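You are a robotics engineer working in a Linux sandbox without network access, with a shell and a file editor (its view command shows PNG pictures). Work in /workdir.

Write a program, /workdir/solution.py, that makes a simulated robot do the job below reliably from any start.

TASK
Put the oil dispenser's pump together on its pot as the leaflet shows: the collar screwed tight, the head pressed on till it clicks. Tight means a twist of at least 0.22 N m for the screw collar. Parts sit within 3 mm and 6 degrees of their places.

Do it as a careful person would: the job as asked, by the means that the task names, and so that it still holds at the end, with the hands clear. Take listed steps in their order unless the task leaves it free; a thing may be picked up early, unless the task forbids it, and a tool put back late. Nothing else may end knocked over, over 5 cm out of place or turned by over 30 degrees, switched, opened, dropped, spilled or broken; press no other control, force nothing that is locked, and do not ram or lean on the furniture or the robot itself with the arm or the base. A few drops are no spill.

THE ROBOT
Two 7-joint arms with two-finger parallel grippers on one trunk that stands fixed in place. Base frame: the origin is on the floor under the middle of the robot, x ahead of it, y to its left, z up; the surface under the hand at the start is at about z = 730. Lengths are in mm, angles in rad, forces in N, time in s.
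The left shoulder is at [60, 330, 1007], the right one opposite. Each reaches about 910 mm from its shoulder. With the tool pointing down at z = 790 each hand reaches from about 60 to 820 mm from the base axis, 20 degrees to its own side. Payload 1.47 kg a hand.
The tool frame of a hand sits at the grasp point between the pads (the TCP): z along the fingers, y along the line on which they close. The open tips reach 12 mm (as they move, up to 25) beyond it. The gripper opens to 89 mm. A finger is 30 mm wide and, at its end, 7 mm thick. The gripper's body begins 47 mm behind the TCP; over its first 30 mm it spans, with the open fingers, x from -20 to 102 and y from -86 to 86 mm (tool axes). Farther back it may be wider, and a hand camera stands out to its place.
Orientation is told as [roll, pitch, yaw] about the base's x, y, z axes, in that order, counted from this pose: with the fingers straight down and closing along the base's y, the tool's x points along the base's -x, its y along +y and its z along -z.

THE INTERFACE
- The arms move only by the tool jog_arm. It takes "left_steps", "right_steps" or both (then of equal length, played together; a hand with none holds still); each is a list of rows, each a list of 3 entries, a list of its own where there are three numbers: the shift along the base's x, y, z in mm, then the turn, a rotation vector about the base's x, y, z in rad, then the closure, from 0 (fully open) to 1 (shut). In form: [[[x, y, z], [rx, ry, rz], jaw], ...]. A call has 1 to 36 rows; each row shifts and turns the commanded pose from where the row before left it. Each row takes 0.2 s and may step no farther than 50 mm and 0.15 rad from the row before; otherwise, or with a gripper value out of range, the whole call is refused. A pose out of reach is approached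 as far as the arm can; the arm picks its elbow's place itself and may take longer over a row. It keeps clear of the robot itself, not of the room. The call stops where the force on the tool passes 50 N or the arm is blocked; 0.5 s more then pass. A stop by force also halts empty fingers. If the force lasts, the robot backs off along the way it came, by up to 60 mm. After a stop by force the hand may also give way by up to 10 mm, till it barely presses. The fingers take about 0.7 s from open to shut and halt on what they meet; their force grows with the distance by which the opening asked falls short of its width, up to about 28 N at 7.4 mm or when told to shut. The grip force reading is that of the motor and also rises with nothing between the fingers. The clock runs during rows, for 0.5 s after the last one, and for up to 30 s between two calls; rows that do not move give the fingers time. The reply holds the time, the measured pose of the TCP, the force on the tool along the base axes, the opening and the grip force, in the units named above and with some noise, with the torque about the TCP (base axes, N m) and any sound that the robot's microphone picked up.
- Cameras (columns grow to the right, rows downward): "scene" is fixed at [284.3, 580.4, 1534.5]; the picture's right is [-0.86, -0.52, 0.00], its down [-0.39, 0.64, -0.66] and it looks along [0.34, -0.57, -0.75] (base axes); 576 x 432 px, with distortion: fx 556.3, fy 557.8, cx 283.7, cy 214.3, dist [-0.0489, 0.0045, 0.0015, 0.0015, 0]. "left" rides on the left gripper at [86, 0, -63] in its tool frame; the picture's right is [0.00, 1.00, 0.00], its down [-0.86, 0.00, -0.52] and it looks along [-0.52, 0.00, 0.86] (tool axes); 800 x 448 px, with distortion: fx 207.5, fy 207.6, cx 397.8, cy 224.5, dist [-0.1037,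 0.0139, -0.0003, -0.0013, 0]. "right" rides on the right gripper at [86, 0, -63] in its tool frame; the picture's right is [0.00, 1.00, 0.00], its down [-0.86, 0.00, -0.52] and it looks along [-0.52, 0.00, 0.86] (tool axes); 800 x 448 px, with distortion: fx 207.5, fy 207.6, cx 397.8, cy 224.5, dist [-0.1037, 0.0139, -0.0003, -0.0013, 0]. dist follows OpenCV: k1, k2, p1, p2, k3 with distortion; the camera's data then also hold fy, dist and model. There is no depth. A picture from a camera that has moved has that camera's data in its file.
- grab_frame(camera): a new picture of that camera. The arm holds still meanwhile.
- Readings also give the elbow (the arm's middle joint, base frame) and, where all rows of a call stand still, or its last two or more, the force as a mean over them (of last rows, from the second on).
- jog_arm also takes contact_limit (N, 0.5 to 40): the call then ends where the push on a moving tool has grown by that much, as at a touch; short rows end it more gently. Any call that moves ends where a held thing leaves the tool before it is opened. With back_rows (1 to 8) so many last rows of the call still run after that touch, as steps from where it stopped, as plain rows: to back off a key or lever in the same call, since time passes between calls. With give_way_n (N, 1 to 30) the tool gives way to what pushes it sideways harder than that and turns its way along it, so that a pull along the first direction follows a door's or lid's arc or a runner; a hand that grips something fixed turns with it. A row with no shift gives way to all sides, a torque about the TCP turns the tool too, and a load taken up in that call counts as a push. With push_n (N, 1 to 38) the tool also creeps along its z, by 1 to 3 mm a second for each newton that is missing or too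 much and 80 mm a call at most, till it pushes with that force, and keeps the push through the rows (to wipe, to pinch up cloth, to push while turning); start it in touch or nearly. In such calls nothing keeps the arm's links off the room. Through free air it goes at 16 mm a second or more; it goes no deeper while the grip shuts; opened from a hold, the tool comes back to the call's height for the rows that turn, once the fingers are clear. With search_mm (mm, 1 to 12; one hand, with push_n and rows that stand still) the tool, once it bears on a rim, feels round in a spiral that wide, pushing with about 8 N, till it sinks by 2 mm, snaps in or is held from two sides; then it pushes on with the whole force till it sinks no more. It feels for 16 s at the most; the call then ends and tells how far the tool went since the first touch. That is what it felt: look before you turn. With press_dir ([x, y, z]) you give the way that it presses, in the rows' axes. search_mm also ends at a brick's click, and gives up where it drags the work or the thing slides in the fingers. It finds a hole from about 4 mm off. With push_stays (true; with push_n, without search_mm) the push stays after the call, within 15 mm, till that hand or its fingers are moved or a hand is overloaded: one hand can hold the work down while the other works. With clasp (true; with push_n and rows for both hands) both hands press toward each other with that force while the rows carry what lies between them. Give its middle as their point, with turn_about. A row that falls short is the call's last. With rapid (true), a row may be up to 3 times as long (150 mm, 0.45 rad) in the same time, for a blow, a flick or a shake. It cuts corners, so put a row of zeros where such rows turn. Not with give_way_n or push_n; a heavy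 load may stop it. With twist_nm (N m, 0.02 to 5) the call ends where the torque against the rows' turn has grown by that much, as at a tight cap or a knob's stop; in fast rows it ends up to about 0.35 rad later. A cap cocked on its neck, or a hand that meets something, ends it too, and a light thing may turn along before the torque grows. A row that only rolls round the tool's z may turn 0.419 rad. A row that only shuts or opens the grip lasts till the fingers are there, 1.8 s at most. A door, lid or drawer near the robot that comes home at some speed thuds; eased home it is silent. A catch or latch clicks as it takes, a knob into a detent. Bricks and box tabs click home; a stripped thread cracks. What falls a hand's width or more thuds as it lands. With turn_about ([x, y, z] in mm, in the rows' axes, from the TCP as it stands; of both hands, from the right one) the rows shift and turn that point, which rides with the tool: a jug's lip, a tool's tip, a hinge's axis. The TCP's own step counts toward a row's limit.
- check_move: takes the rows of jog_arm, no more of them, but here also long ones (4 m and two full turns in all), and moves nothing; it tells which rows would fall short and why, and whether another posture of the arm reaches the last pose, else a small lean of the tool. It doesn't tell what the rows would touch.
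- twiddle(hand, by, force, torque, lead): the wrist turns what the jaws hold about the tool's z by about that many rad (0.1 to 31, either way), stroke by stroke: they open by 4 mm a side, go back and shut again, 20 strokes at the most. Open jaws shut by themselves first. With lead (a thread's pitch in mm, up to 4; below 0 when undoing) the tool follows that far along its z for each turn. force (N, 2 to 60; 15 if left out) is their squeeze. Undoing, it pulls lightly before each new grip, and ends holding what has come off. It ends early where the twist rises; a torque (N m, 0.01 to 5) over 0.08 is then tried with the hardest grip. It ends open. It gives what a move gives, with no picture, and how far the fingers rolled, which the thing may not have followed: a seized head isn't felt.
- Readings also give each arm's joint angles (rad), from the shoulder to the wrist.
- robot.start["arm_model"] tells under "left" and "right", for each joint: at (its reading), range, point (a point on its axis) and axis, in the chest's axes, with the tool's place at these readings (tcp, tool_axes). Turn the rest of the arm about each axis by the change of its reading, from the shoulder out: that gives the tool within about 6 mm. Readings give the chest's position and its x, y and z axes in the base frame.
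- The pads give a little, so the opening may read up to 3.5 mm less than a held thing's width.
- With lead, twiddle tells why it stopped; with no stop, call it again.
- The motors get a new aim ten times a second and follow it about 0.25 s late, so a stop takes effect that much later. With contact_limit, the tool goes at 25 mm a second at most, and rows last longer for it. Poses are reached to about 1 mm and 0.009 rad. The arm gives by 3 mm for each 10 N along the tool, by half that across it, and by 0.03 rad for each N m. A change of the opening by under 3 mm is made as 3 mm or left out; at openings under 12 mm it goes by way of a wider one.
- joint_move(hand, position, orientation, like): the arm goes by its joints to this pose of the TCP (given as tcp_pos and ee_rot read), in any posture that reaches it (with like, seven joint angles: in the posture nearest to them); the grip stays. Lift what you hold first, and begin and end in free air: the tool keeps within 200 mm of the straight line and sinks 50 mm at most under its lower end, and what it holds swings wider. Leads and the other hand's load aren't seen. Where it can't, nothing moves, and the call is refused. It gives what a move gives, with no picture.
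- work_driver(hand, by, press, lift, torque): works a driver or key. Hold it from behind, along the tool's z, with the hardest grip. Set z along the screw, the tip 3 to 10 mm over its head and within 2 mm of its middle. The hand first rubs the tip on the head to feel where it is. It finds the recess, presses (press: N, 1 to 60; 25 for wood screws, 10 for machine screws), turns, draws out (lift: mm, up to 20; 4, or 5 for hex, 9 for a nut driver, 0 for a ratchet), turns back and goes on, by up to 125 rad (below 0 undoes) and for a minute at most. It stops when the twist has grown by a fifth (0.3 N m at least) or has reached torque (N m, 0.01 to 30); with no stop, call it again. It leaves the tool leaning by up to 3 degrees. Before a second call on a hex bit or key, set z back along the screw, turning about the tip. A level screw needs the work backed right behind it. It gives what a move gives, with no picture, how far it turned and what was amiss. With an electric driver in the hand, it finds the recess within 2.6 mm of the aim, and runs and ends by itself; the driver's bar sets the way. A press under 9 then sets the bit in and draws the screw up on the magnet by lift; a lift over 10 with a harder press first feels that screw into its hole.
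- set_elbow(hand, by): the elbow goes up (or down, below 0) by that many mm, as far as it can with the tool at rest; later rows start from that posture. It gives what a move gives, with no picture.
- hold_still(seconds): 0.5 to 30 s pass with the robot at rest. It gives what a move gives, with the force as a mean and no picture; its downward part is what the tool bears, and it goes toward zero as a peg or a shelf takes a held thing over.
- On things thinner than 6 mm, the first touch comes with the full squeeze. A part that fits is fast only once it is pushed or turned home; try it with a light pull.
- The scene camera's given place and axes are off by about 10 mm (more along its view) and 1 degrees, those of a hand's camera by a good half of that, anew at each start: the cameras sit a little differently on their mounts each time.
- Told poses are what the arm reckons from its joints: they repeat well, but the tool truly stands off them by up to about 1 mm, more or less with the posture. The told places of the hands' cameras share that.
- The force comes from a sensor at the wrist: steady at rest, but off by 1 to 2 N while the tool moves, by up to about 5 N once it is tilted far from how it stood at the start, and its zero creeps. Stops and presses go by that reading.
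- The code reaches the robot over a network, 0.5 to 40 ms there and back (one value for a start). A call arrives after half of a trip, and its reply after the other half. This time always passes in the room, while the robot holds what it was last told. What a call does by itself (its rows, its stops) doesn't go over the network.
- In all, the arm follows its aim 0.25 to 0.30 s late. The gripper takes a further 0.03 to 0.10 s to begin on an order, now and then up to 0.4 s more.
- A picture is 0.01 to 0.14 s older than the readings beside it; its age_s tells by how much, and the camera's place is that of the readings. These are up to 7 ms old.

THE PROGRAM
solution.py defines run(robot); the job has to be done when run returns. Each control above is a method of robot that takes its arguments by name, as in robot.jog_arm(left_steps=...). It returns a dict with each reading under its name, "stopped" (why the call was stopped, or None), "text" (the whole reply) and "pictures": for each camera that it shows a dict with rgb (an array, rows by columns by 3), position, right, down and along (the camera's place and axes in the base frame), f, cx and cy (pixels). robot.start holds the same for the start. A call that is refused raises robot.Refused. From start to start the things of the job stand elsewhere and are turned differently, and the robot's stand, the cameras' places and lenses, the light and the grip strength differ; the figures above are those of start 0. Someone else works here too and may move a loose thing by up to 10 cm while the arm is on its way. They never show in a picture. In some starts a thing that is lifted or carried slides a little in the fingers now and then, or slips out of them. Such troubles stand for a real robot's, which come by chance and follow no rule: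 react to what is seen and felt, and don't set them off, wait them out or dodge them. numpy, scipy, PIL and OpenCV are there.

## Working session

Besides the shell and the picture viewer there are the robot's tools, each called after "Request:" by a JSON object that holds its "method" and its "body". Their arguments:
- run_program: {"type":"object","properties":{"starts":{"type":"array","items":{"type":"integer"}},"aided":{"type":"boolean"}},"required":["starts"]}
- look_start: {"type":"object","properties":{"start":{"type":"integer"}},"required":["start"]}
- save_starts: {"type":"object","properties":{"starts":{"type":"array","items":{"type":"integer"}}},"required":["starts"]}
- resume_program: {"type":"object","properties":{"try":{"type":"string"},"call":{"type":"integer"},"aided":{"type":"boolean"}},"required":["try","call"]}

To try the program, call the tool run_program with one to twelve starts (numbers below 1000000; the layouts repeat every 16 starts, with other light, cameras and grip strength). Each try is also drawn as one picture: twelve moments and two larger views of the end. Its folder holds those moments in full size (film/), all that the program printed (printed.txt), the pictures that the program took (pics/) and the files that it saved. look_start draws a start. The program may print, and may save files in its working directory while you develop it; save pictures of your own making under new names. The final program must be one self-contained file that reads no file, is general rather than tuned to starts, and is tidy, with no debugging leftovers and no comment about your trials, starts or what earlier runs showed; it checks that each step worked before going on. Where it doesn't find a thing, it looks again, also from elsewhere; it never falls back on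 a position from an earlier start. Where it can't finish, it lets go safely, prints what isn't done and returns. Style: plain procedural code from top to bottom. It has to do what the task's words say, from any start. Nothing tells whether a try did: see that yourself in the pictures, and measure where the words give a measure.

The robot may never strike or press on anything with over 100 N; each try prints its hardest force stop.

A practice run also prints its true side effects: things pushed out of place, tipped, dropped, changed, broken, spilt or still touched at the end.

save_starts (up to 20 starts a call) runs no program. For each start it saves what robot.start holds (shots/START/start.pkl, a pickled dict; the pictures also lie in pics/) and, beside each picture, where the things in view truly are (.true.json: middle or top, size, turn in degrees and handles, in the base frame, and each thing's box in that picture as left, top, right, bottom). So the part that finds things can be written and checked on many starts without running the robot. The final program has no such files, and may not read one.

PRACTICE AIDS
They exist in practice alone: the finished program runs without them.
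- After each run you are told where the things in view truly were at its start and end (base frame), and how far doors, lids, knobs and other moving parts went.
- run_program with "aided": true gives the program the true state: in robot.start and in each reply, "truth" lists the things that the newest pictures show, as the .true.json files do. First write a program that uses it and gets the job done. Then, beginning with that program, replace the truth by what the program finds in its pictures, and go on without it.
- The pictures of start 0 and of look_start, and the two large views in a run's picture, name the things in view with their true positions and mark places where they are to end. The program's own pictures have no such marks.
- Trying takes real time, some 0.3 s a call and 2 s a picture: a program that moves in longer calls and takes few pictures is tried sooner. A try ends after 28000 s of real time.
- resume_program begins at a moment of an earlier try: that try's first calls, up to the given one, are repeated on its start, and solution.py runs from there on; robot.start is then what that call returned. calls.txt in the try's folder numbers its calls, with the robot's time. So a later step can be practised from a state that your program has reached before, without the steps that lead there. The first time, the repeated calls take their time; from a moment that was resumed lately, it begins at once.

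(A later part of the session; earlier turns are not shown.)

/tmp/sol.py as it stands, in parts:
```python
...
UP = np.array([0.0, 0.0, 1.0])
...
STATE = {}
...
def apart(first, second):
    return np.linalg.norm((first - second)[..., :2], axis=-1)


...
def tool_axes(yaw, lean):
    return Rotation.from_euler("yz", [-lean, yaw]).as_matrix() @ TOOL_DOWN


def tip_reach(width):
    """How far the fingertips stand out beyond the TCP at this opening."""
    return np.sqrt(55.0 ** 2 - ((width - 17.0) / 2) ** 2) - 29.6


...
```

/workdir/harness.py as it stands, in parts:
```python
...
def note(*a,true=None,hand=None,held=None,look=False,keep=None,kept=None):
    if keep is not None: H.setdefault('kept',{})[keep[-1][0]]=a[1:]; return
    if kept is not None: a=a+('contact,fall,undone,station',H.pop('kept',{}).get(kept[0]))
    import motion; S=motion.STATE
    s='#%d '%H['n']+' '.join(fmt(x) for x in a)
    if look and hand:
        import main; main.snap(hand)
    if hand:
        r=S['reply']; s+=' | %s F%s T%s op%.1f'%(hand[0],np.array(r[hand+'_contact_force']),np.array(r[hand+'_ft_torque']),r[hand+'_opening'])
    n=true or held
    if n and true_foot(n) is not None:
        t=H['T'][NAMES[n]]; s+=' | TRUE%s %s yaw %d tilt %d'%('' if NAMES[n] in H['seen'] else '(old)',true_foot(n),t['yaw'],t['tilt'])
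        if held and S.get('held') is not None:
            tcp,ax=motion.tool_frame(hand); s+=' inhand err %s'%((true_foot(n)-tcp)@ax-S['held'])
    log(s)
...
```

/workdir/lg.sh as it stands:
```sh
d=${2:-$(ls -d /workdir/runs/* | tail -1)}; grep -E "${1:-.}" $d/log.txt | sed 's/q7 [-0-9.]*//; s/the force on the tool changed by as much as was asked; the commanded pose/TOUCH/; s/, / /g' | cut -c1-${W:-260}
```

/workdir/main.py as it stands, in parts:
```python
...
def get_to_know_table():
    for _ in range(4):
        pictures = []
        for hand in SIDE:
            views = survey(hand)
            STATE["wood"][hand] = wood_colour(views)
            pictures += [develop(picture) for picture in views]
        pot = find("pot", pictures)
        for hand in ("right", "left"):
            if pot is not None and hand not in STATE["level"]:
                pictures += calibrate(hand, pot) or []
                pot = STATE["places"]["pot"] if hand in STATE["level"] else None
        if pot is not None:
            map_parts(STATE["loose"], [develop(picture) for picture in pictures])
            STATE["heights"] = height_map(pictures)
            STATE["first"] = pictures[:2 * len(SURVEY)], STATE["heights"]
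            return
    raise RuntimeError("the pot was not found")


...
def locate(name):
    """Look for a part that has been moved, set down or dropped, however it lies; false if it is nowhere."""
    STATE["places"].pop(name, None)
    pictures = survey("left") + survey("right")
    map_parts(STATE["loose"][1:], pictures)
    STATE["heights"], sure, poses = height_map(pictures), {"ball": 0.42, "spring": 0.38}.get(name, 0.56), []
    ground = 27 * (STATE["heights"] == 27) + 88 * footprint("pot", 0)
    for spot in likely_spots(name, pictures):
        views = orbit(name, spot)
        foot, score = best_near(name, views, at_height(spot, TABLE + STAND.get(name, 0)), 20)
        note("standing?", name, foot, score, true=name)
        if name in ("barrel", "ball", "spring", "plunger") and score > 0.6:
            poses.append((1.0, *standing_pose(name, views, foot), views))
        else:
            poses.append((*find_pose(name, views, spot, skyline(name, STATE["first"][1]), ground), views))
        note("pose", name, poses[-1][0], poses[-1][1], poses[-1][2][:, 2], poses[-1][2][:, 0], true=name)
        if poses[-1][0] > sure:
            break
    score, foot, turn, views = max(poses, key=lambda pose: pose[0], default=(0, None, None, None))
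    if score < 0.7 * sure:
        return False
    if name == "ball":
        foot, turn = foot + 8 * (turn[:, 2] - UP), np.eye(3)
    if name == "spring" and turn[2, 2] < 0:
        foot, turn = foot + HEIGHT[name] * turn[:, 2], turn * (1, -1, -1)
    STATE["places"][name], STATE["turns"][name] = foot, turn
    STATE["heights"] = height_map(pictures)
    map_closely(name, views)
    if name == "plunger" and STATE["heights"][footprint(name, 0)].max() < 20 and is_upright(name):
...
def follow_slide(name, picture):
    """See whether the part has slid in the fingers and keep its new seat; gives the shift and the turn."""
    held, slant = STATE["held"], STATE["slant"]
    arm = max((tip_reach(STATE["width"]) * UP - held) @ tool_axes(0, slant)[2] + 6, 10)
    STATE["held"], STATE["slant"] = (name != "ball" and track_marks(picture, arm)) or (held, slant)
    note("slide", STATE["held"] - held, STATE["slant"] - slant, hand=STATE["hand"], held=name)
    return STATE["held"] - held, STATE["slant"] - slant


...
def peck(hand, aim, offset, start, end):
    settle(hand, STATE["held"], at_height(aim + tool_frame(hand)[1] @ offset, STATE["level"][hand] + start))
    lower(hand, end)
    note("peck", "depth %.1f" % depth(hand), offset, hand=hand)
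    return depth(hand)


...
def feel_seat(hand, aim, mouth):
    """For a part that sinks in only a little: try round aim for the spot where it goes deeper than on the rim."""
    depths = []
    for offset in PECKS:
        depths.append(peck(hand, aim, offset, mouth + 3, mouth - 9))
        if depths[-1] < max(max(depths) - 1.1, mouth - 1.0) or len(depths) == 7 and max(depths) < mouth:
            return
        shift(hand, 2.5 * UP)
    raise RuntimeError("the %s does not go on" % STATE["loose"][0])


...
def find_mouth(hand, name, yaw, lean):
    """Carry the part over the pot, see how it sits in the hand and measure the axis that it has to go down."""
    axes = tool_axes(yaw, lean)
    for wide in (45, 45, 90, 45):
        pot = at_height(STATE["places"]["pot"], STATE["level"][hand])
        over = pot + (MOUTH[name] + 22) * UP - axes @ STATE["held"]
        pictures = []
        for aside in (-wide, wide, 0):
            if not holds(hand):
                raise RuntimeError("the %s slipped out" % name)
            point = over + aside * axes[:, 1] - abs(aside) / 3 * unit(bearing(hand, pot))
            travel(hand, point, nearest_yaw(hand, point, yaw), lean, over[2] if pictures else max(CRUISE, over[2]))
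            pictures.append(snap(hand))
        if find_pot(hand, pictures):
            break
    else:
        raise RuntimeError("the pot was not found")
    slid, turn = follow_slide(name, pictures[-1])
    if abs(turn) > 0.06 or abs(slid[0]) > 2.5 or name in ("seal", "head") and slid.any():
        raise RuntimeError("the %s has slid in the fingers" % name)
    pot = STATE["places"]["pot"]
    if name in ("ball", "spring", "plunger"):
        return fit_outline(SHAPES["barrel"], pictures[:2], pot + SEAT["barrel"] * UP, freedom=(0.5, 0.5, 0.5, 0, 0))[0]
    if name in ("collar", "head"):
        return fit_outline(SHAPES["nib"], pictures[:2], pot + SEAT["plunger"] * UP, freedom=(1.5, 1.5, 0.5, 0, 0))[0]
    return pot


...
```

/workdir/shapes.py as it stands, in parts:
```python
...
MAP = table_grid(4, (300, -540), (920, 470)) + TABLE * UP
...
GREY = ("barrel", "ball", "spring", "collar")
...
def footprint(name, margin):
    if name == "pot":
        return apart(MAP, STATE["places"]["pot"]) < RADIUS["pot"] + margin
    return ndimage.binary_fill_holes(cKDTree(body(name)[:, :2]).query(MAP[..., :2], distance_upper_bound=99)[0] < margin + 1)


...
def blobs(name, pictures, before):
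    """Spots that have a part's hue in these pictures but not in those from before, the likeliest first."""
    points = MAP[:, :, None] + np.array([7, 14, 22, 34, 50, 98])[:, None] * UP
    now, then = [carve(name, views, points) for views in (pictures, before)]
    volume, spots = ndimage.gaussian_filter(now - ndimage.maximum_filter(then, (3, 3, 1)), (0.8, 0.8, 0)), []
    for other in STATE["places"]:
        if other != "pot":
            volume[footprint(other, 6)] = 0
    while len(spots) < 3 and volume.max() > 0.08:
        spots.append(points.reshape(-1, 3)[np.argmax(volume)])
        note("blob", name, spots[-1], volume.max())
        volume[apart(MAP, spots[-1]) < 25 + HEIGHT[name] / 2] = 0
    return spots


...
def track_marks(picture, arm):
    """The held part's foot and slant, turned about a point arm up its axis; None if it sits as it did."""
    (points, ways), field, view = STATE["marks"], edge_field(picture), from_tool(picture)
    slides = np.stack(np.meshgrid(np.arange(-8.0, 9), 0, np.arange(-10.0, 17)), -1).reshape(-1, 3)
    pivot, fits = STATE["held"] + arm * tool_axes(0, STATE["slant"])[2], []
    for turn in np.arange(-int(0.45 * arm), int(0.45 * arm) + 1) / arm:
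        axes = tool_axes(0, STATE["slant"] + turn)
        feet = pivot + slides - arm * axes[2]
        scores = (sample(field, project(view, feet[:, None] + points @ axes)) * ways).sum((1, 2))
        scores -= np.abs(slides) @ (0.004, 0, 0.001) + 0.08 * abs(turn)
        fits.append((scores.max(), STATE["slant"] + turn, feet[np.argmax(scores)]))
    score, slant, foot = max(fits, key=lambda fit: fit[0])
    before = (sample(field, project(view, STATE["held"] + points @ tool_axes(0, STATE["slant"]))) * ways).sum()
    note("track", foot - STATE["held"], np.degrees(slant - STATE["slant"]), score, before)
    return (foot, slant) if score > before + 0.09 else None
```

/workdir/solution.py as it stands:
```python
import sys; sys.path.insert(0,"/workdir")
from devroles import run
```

View /tmp/a.png

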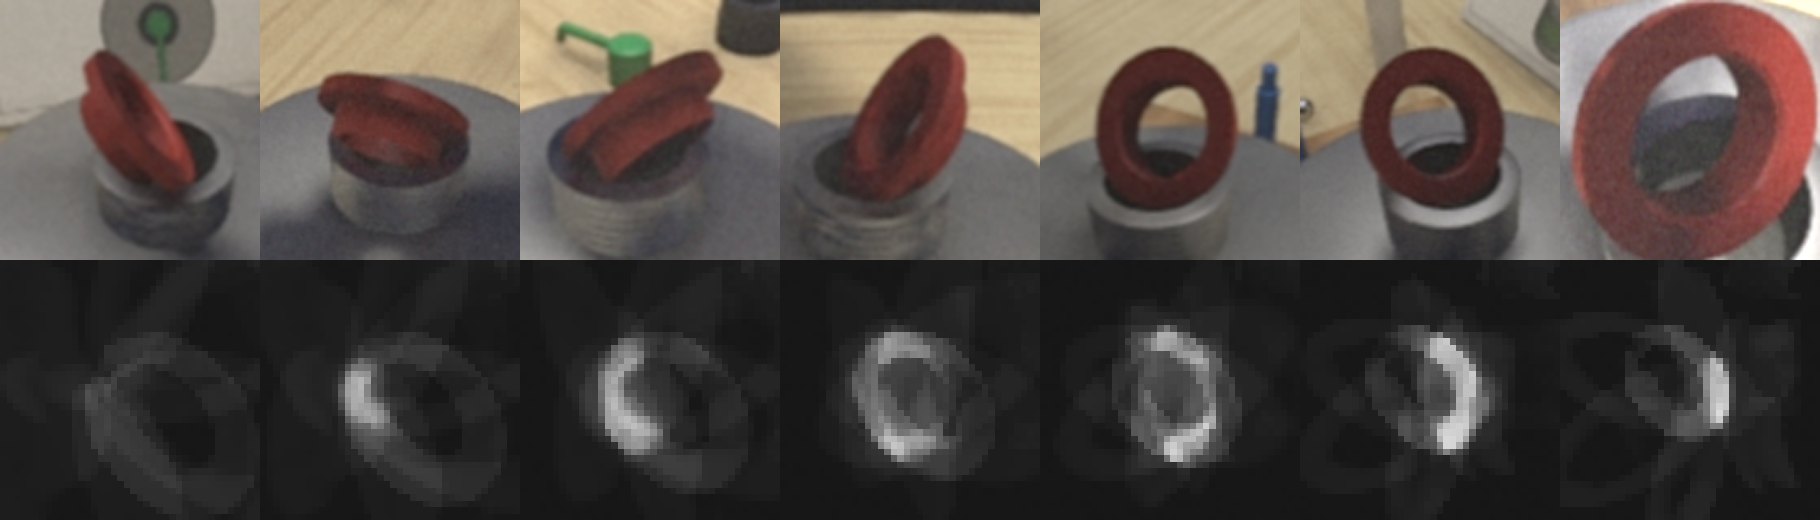

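```bash
cd /workdir && python - <<'E'
def edit(f,pairs):
    s=open(f).read()
    for a,b in pairs:
        assert s.count(a)==1,a
        s=s.replace(a,b)
    open(f,'w').write(s)
edit('shapes.py',[
('''    points = MAP[:, :, None] + np.array([7, 14, 22, 34, 50, 98])[:, None] * UP
''','''    points = MAP[:, :, None] + np.array([7, 14, 22, 34, 50, 98] + [118, 142] * (name not in GREY))[:, None] * UP
'''),
('''    """The held part's foot and slant, turned about a point arm up its axis; None if it sits as it did."""''',
 '''    """How well the held part's marks are seen, and its foot and slant; it may turn about a point arm up its axis."""'''),
('''    return (foot, slant) if score > before + 0.09 else None''',
 '''    return (score, foot, slant) if score > before + 0.09 else (before, STATE["held"], STATE["slant"])'''),
])
edit('main.py',[
('''    """See whether the part has slid in the fingers and keep its new seat; gives the shift and the turn."""
    held, slant = STATE["held"], STATE["slant"]
    arm = max((tip_reach(STATE["width"]) * UP - held) @ tool_axes(0, slant)[2] + 6, 10)
    STATE["held"], STATE["slant"] = (name != "ball" and track_marks(picture, arm)) or (held, slant)
''','''    """Keep track of a part that slides in the fingers; false if it no longer sits well enough to be put in."""
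    if name == "ball":
        return True
    held, slant = STATE["held"], STATE["slant"]
    arm = max((tip_reach(STATE["width"]) * UP - held) @ tool_axes(0, slant)[2] + 6, 10)
    seen, STATE["held"], STATE["slant"] = track_marks(picture, arm)
'''),
('''    return STATE["held"] - held, STATE["slant"] - slant
''','''    play = 1.5 if name in ("seal", "head") else (2.5, 2.5, np.inf)
    return seen > 0.11 and abs(STATE["slant"] - slant) < 0.06 and np.all(np.abs(STATE["held"] - held) < play)
'''),
('''    slid, turn = follow_slide(name, pictures[-1])
    if abs(turn) > 0.06 or abs(slid[0]) > 2.5 or name in ("seal", "head") and slid.any():
''','''    if not follow_slide(name, pictures[-1]):
'''),
('''        depths.append(peck(hand, aim, offset, mouth + 3, mouth - 9))
''','''        depths.append(peck(hand, aim, offset, mouth + 3, mouth - 9))
        if depths[-1] < mouth - 8:
            raise RuntimeError("the %s meets nothing" % STATE["loose"][0])
'''),
('''    """Look for a part that has been moved, set down or dropped, however it lies; false if it is nowhere."""''',
 '''    """Look for a part that has been moved, set down or dropped, however it lies; false if it is nowhere or on its seat."""'''),
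('''    ground = 27 * (STATE["heights"] == 27) + 88 * footprint("pot", 0)
''','''    pot = STATE["places"]["pot"]
    ground = 27 * (STATE["heights"] == 27) + 88 * footprint("pot", 0) + 60 * (apart(MAP, pot) < 28) * (name not in GREY)
'''),
('''    if score < 0.7 * sure:
''','''    if score < 0.7 * sure or apart(foot, pot) < 6 and turn[2, 2] > 0.96:
'''),
])
E
grep -h "peck depth" runs/029*/log.txt runs/030*/log.txt runs/036*/log.txt runs/033*/log.txt | awk '$4>158 && $4<175 {print int($4)}' | sort -n | uniq -c | tr '\n' ';'; echo; grep -h -B1 "put seal" runs/029*/log.txt runs/036*/log.txt | grep peck | cut -c1-60 | tr '\n' ';'
echo "036_start117 601" > resume.txt;  printf 'import sys; sys.path.insert(0,"/workdir")\nfrom devresume import run\n' > solution.py; python build.py /tmp/sol.py
```

```text
      8 167;      5 168;      1 169;
#200 peck depth 104.8 (0.00 0.00 0) | r F[ 1.   0.9 -1.4] T[;#111 peck depth 106.8 (0.00 0.00 0) | r F[ 0.3 -0.1  0.3] T[;#112 peck depth 106.1 (0.00 0.00 0) | r F[ 1.4  0.3 -0.6] T[;#118 peck depth 107.3 (0.00 -0.80 0) | r F[0.1 0.2 0.6] T[-0;#108 peck depth 107.0 (0.00 0.00 0) | r F[-0.1 -0.3  0.4] T[;#116 peck depth 106.4 (0.00 0.00 0) | r F[0.4 0.2 0.2] T[ 0.;#107 peck depth 104.9 (0.00 0.00 0) | l F[ 0.4 -0.4  0.7] T[;#308 peck depth 105.0 (0.00 0.00 0) | l F[0.  0.1 0.7] T[-0.;#291 peck depth 107.0 (0.00 0.00 0) | l F[0.2 0.1 0.3] T[-0.;#390 peck depth 106.9 (-0.90 0.00 0) | l F[-0.6  0.4  0.3] T;#419 peck depth 105.1 (0.90 0.00 0) | r F[ 0.5 -0.4  0.4] T[;#312 peck depth 106.5 (0.00 0.00 0) | r F[0.  0.3 0.4] T[-0.;#591 peck depth 98.1 (0.00 0.00 0) | l F[0.5 0.1 0.1] T[-0.0;1560 lines; longest 128 0 over 130
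```

Request:
{"method": "resume_program", "body": {"try": "036_start117", "call": 601, "aided": true}}

```text
start 117: the program ran to its end; ended at 1466 s after 354 calls; force stops 0; side effects: none; picture: runs/037_start117/film.png
truly, at the start (base frame, mm): dispenser pot middle [641.0, -18.0, 784.0], turned -85.0 degrees; neck seal middle [525.0, 10.0, 736.0], turned -164.0 degrees; pump barrel middle [707.0, 228.0, 785.0], turned -156.0 degrees; valve ball middle [635.0, 206.0, 737.0], turned 149.0 degrees; pump spring middle [609.0, -129.0, 755.0], turned 12.0 degrees; pump plunger middle [613.0, 116.0, 773.0], turned -91.0 degrees; screw collar middle [410.0, -222.0, 748.0], turned -166.0 degrees; pump head middle [523.0, -247.0, 743.0], turned 16.0 degrees; ball rest middle [546.0, -130.0, 734.0], turned 90.0 degrees; strainer cover middle [656.0, -380.0, 777.0], turned 90.0 degrees; new mesh middle [586.0, -430.0, 761.0], turned 90.0 degrees; drying block middle [613.0, 116.0, 743.0], turned -91.0 degrees
truly, at the end (base frame, mm): dispenser pot middle [641.0, -18.0, 784.0], turned -85.0 degrees; neck seal middle [641.0, -18.0, 836.0], turned 72.0 degrees; pump barrel middle [707.0, 228.0, 785.0], turned -156.0 degrees; valve ball middle [635.0, 206.0, 737.0], turned 149.0 degrees; pump spring middle [609.0, -129.0, 755.0], turned 12.0 degrees; pump plunger middle [613.0, 116.0, 773.0], turned -91.0 degrees; pump head middle [523.0, -247.0, 743.0], turned 16.0 degrees; ball rest middle [546.0, -130.0, 734.0], turned 90.0 degrees; drying block middle [613.0, 116.0, 743.0], turned -91.0 degrees; leaflet middle [896.0, 71.0, 863.0], turned -85.0 degrees; strainer cover middle [656.0, -380.0, 777.0], turned 90.0 degrees; clogged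 mesh middle [736.0, -380.0, 761.0], turned 90.0 degrees; new mesh middle [586.0, -430.0, 761.0], turned 90.0 degrees; mesh retainer middle [706.0, -470.0, 737.0], turned 90.0 degrees
Looking again: the seal has slid in the fingers.
```

```bash
cd /workdir; W=215 ./lg.sh "SETBACK|rescue|pose|MOVED|put |inspect|set down|gripped|peck|pressed|slide|track|blob" runs/037_start117 | head -50 | sed 's/contact,fall,undone,station//; s/PUSH (-inf -inf)//; s/ F\[.*op/ op/'; for s in 111; do W=215 ./lg.sh "SETBACK|rescue|gripped|DROPPED|slide|track" runs/036_start$s | sed 's/contact,fall,undone,station//; s/PUSH (-inf -inf)//; s/ F\[.*op/ op/' | cut -c1-180; done
```

```text
#630 blob seal [656. -12. 848.] 0.67
#630 blob seal [624. -16. 848.] 0.57
#630 blob seal [624.  16. 872.] 0.14
#662 pose seal 0.75 [640.17  -5.15 843.99] [ 0.07 -0.74  0.67] [0.23 0.66 0.72] | TRUE [640.  -9. 821.] yaw 27 tilt 53
#662 rescue seal (24.81 11.27 left [641.09 -15.62 874.62] 1.66 -0.30 41.60)   (5 0.00 0.00 10.00)
#676 gripped seal [-18.43   0.    25.71] -1.14 | l op40.8 | TRUE [641.  -9. 821.] yaw 26 tilt 53 inhand err [-3.06 -0.17 23.12]
#680 track [0. 0. 0.] 0.00 0.66 0.66
#680 slide [0. 0. 0.] 0.00 | l op40.8 | TRUE [640.  -9. 947.] yaw 26 tilt 53 inhand err [-3.39 -0.54 22.78]
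#687   MOVED neck seal [640.0 -9.0 974.0] -> [439.0 321.0 738.0] tilt 9
#686 set down [-0.56 -0.54  2.12] -1.14 -1.14 | l op40.8 | TRUE [439. 321. 728.] yaw -160 tilt 9 inhand err [-4.99  0.09 -0.49]
#725 blob seal [448. 332. 737.] 0.67
#725 blob seal [428. 308. 737.] 0.62
#725 blob seal [384. 308. 872.] 0.17
#755 pose seal 1.08 [439.38 319.43 730.38] [-0.01  0.    1.  ] [-0.89  0.47 -0.01] | TRUE [439. 320. 730.] yaw -158 tilt 0
#779 gripped seal [ 0.87 -0.   27.08] -0.00 | l op41.7 | TRUE [439. 320. 730.] yaw -158 tilt 0 inhand err [-0.37  0.24  0.32]
#789 track [-5.    0.    2.95] -5.73 0.50 0.31
#789 slide [-5.    0.    2.95] -0.10 | l op40.8 | TRUE [641. -19. 861.] yaw 167 tilt 0 inhand err [ 4.58  0.39 -4.03]
#789 SETBACK the seal has slid in the fingers | l op40.8 | TRUE [641. -19. 861.] yaw 167 tilt 0
#793 track [-1.  0. -2.] 0.00 0.46 0.09
#793 slide [-1.  0. -2.] 0.00 | l op40.5 | TRUE [621.  -7. 977.] yaw 168 tilt 0 inhand err [ 5.47 -0.11 -5.03]
#800   MOVED neck seal [621.0 -7.0 983.0] -> [523.0 257.0 739.0] tilt 5
#799 set down [-0.42  0.02 -2.95] -0.09 -0.10 | l op40.5 | TRUE [523. 257. 731.] yaw 86 tilt 5 inhand err [ 5.52  0.13 -3.29]
#839 blob seal [528. 272. 737.] 0.71
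#839 blob seal [524. 240. 737.] 0.69
#839 blob seal [492. 248. 780.] 0.10
#870 pose seal 1.08 [522.99 256.96 730.22] [0.01 0.   1.  ] [ 0.49 -0.87 -0.  ] | TRUE [523. 257. 730.] yaw 88 tilt 0
#894 gripped seal [-0.12 -0.   26.44] -0.00 | l op41.1 | TRUE [523. 257. 730.] yaw 88 tilt 0 inhand err [-0.1   0.04  0.16]
#903 track [0. 0. 0.] 0.00 0.54 0.54
#903 slide [0. 0. 0.] 0.00 | l op41.1 | TRUE [641. -18. 858.] yaw 72 tilt 0 inhand err [-0.01  0.85  1.07]
#905 peck depth 107.4 (0.00 0.00 0) | l op41.1
#910 peck depth 107.5 (-0.90 0.00 0) | l op41.1
#914 peck depth 107.2 (0.90 0.00 0) | l op41.1
#919 peck depth 107.4 (0.00 -0.80 0) | l op41.1
#923 peck depth 107.6 (0.00 0.80 0) | l op41.1
#928 peck depth 107.4 (-0.90 -0.80 0) | l op41.1
#933 peck depth 107.2 (-0.90 0.80 0) | l op41.1
#933 put seal depth 107.2 | l op41.1
#942 inspect seal [  1.03   0.44 106.2 ] [-0.01 -0.    1.  ] support 0.81 | TRUE [641. -17. 837.] yaw 72 tilt 0
#949 pressed seal [ 0.65  0.41 -0.09] | r op25.5
#955 inspect seal [  0.59   0.1  100.05] [-0.    0.02  1.  ] support 0.83 | TRUE [641. -18. 830.] yaw 72 tilt 0
#101 gripped seal [-0.08  0.   27.2 ] -0.00 | r op41.6 | TRUE [ 570. -204.  730.] yaw -20 tilt 0 inhand err [ 0.52 -0.07  0.2 ]
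#109 DROPPED seal | r op0.0 | TRUE [528. -17. 730.] yaw 26 tilt 180
#110 SETBACK injected drop | r op0.0 | TRUE [528. -17. 730.] yaw 26 tilt 180
#170 rescue seal (-6.18 1.70 left [526.59 -17.27 763.58] 0.65 0.45 30)   (6 8.01 1.44 4.00)
#185 gripped seal [ 8.17 -0.   20.6 ] -2.69 | l op29.0 | TRUE [527. -17. 730.] yaw 26 tilt 180 inhand err [ 5.95 -0.27 11.01]
#189 track [0. 0. 0.] 0.00 0.54 0.54
#189 slide [0. 0. 0.] 0.00 | l op29.0 | TRUE [527. -16. 966.] yaw 26 tilt 180 inhand err [ 6.33 -0.42 10.38]
#192 SETBACK the left arm was stopped (stopped in row 9 (left hand): the held thing left the tool; the commanded pose is now the measured one) | l op0.0 | TRUE [481. 223. 725.]
#258 rescue seal (-5.74 1.44 left [467.31 236.82 763.35] 4.02 0.55 30)   (6 9.61 1.34 4.00)
#269 gripped seal [ 7.69  0.   19.44] -2.59 | l op30.1 | TRUE [465. 234. 730.] yaw -62 tilt 180 inhand err [ 6.39  0.14 10.74]
#273 track [ 2.  0. -1.] 0.00 0.50 0.22
#273 slide [ 2.  0. -1.] 0.00 | l op29.0 | TRUE [466. 234. 965.] yaw -51 tilt 179 inhand err [ 5.79  0.44 12.88]
#375 gripped seal [ 0.02  0.   26.91] 0.00 | l op41.3 | TRUE [368.  94. 730.] yaw -43 tilt 0 inhand err [ 0.86 -0.03  0.39]
#384 track [0. 0. 0.] 0.00 0.56 0.56
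#384 slide [0. 0. 0.] 0.00 | l op40.9 | TRUE [589.  57. 859.] yaw -141 tilt 0 inhand err [ 0.7  -0.66  0.89]
#430 gripped barrel [  0.2    0.   126.45] -0.00 | l op24.5 | TRUE [410. 188. 730.] yaw 63 tilt 0 inhand err [0.45 0.19 0.05]
#436 DROPPED barrel | l op0.0 | TRUE [404. 180. 722.] yaw 62 tilt 85
#437 SETBACK injected drop | l op0.0 | TRUE [404. 180. 722.] yaw 62 tilt 85
#502 rescue barrel (33.94 16.37 right [398.67 184.37 764.7 ] 5.80 0.35 24.40)   (23 0.00 0.02 55.00)
#518 gripped barrel [-50.13   0.    43.38] -1.13 | r op24.5 | TRUE [404. 181. 721.] yaw 63 tilt 85 inhand err [58.76 -0.29 -0.56]
#522 track [0. 0. 0.] 0.00 0.52 0.52
#522 slide [0. 0. 0.] 0.00 | r op24.5 | TRUE [405. 181. 957.] yaw 63 tilt 85 inhand err [58.14  0.03 -0.43]
#622 gripped barrel [  0.04  -0.   126.46] -0.00 | r op24.5 | TRUE [ 451. -279.  730.] yaw -159 tilt 0 inhand err [-0.2   0.15 -0.16]
#625 SETBACK the right arm was stopped (stopped in row 4 (right hand): the held thing left the tool; the commanded pose is now the measured one) | r op0.0 | TRUE [ 458. -263.  
#683 rescue barrel (34.22 8.74 right [ 433.96 -308.63  764.98] 1.12 0.35 24.40)   (23 0.00 0.01 55.00)
#695 gripped barrel [-59.92   0.    47.42] -1.12 | r op24.5 | TRUE [ 441. -294.  715.] yaw 163 tilt 85 inhand err [61.42  0.32  5.19]
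#699 track [0. 0. 0.] 0.00 0.45 0.45
#699 slide [0. 0. 0.] 0.00 | r op24.5 | TRUE [ 440. -294.  950.] yaw 163 tilt 85 inhand err [61.76  0.14  5.07]
#801 gripped barrel [ -1.29  -0.   126.59] -0.00 | r op24.5 | TRUE [ 451. -279.  730.] yaw -98 tilt 0 inhand err [-0.28 -0.41  0.21]
#809 track [-1.  0.  1.] 0.00 0.44 0.44
#809 slide [0. 0. 0.] 0.00 | r op24.1 | TRUE [590.  58. 865.] yaw -72 tilt 0 inhand err [0.59 0.4  0.61]
```

```bash
cd /workdir && python build.py && python -c "import solution; print('ok')" && wc -l solution.py && cp solution.py old/solution_v3.py
```

```text
1560 lines; longest 128 0 over 130
ok
1559 solution.py
```

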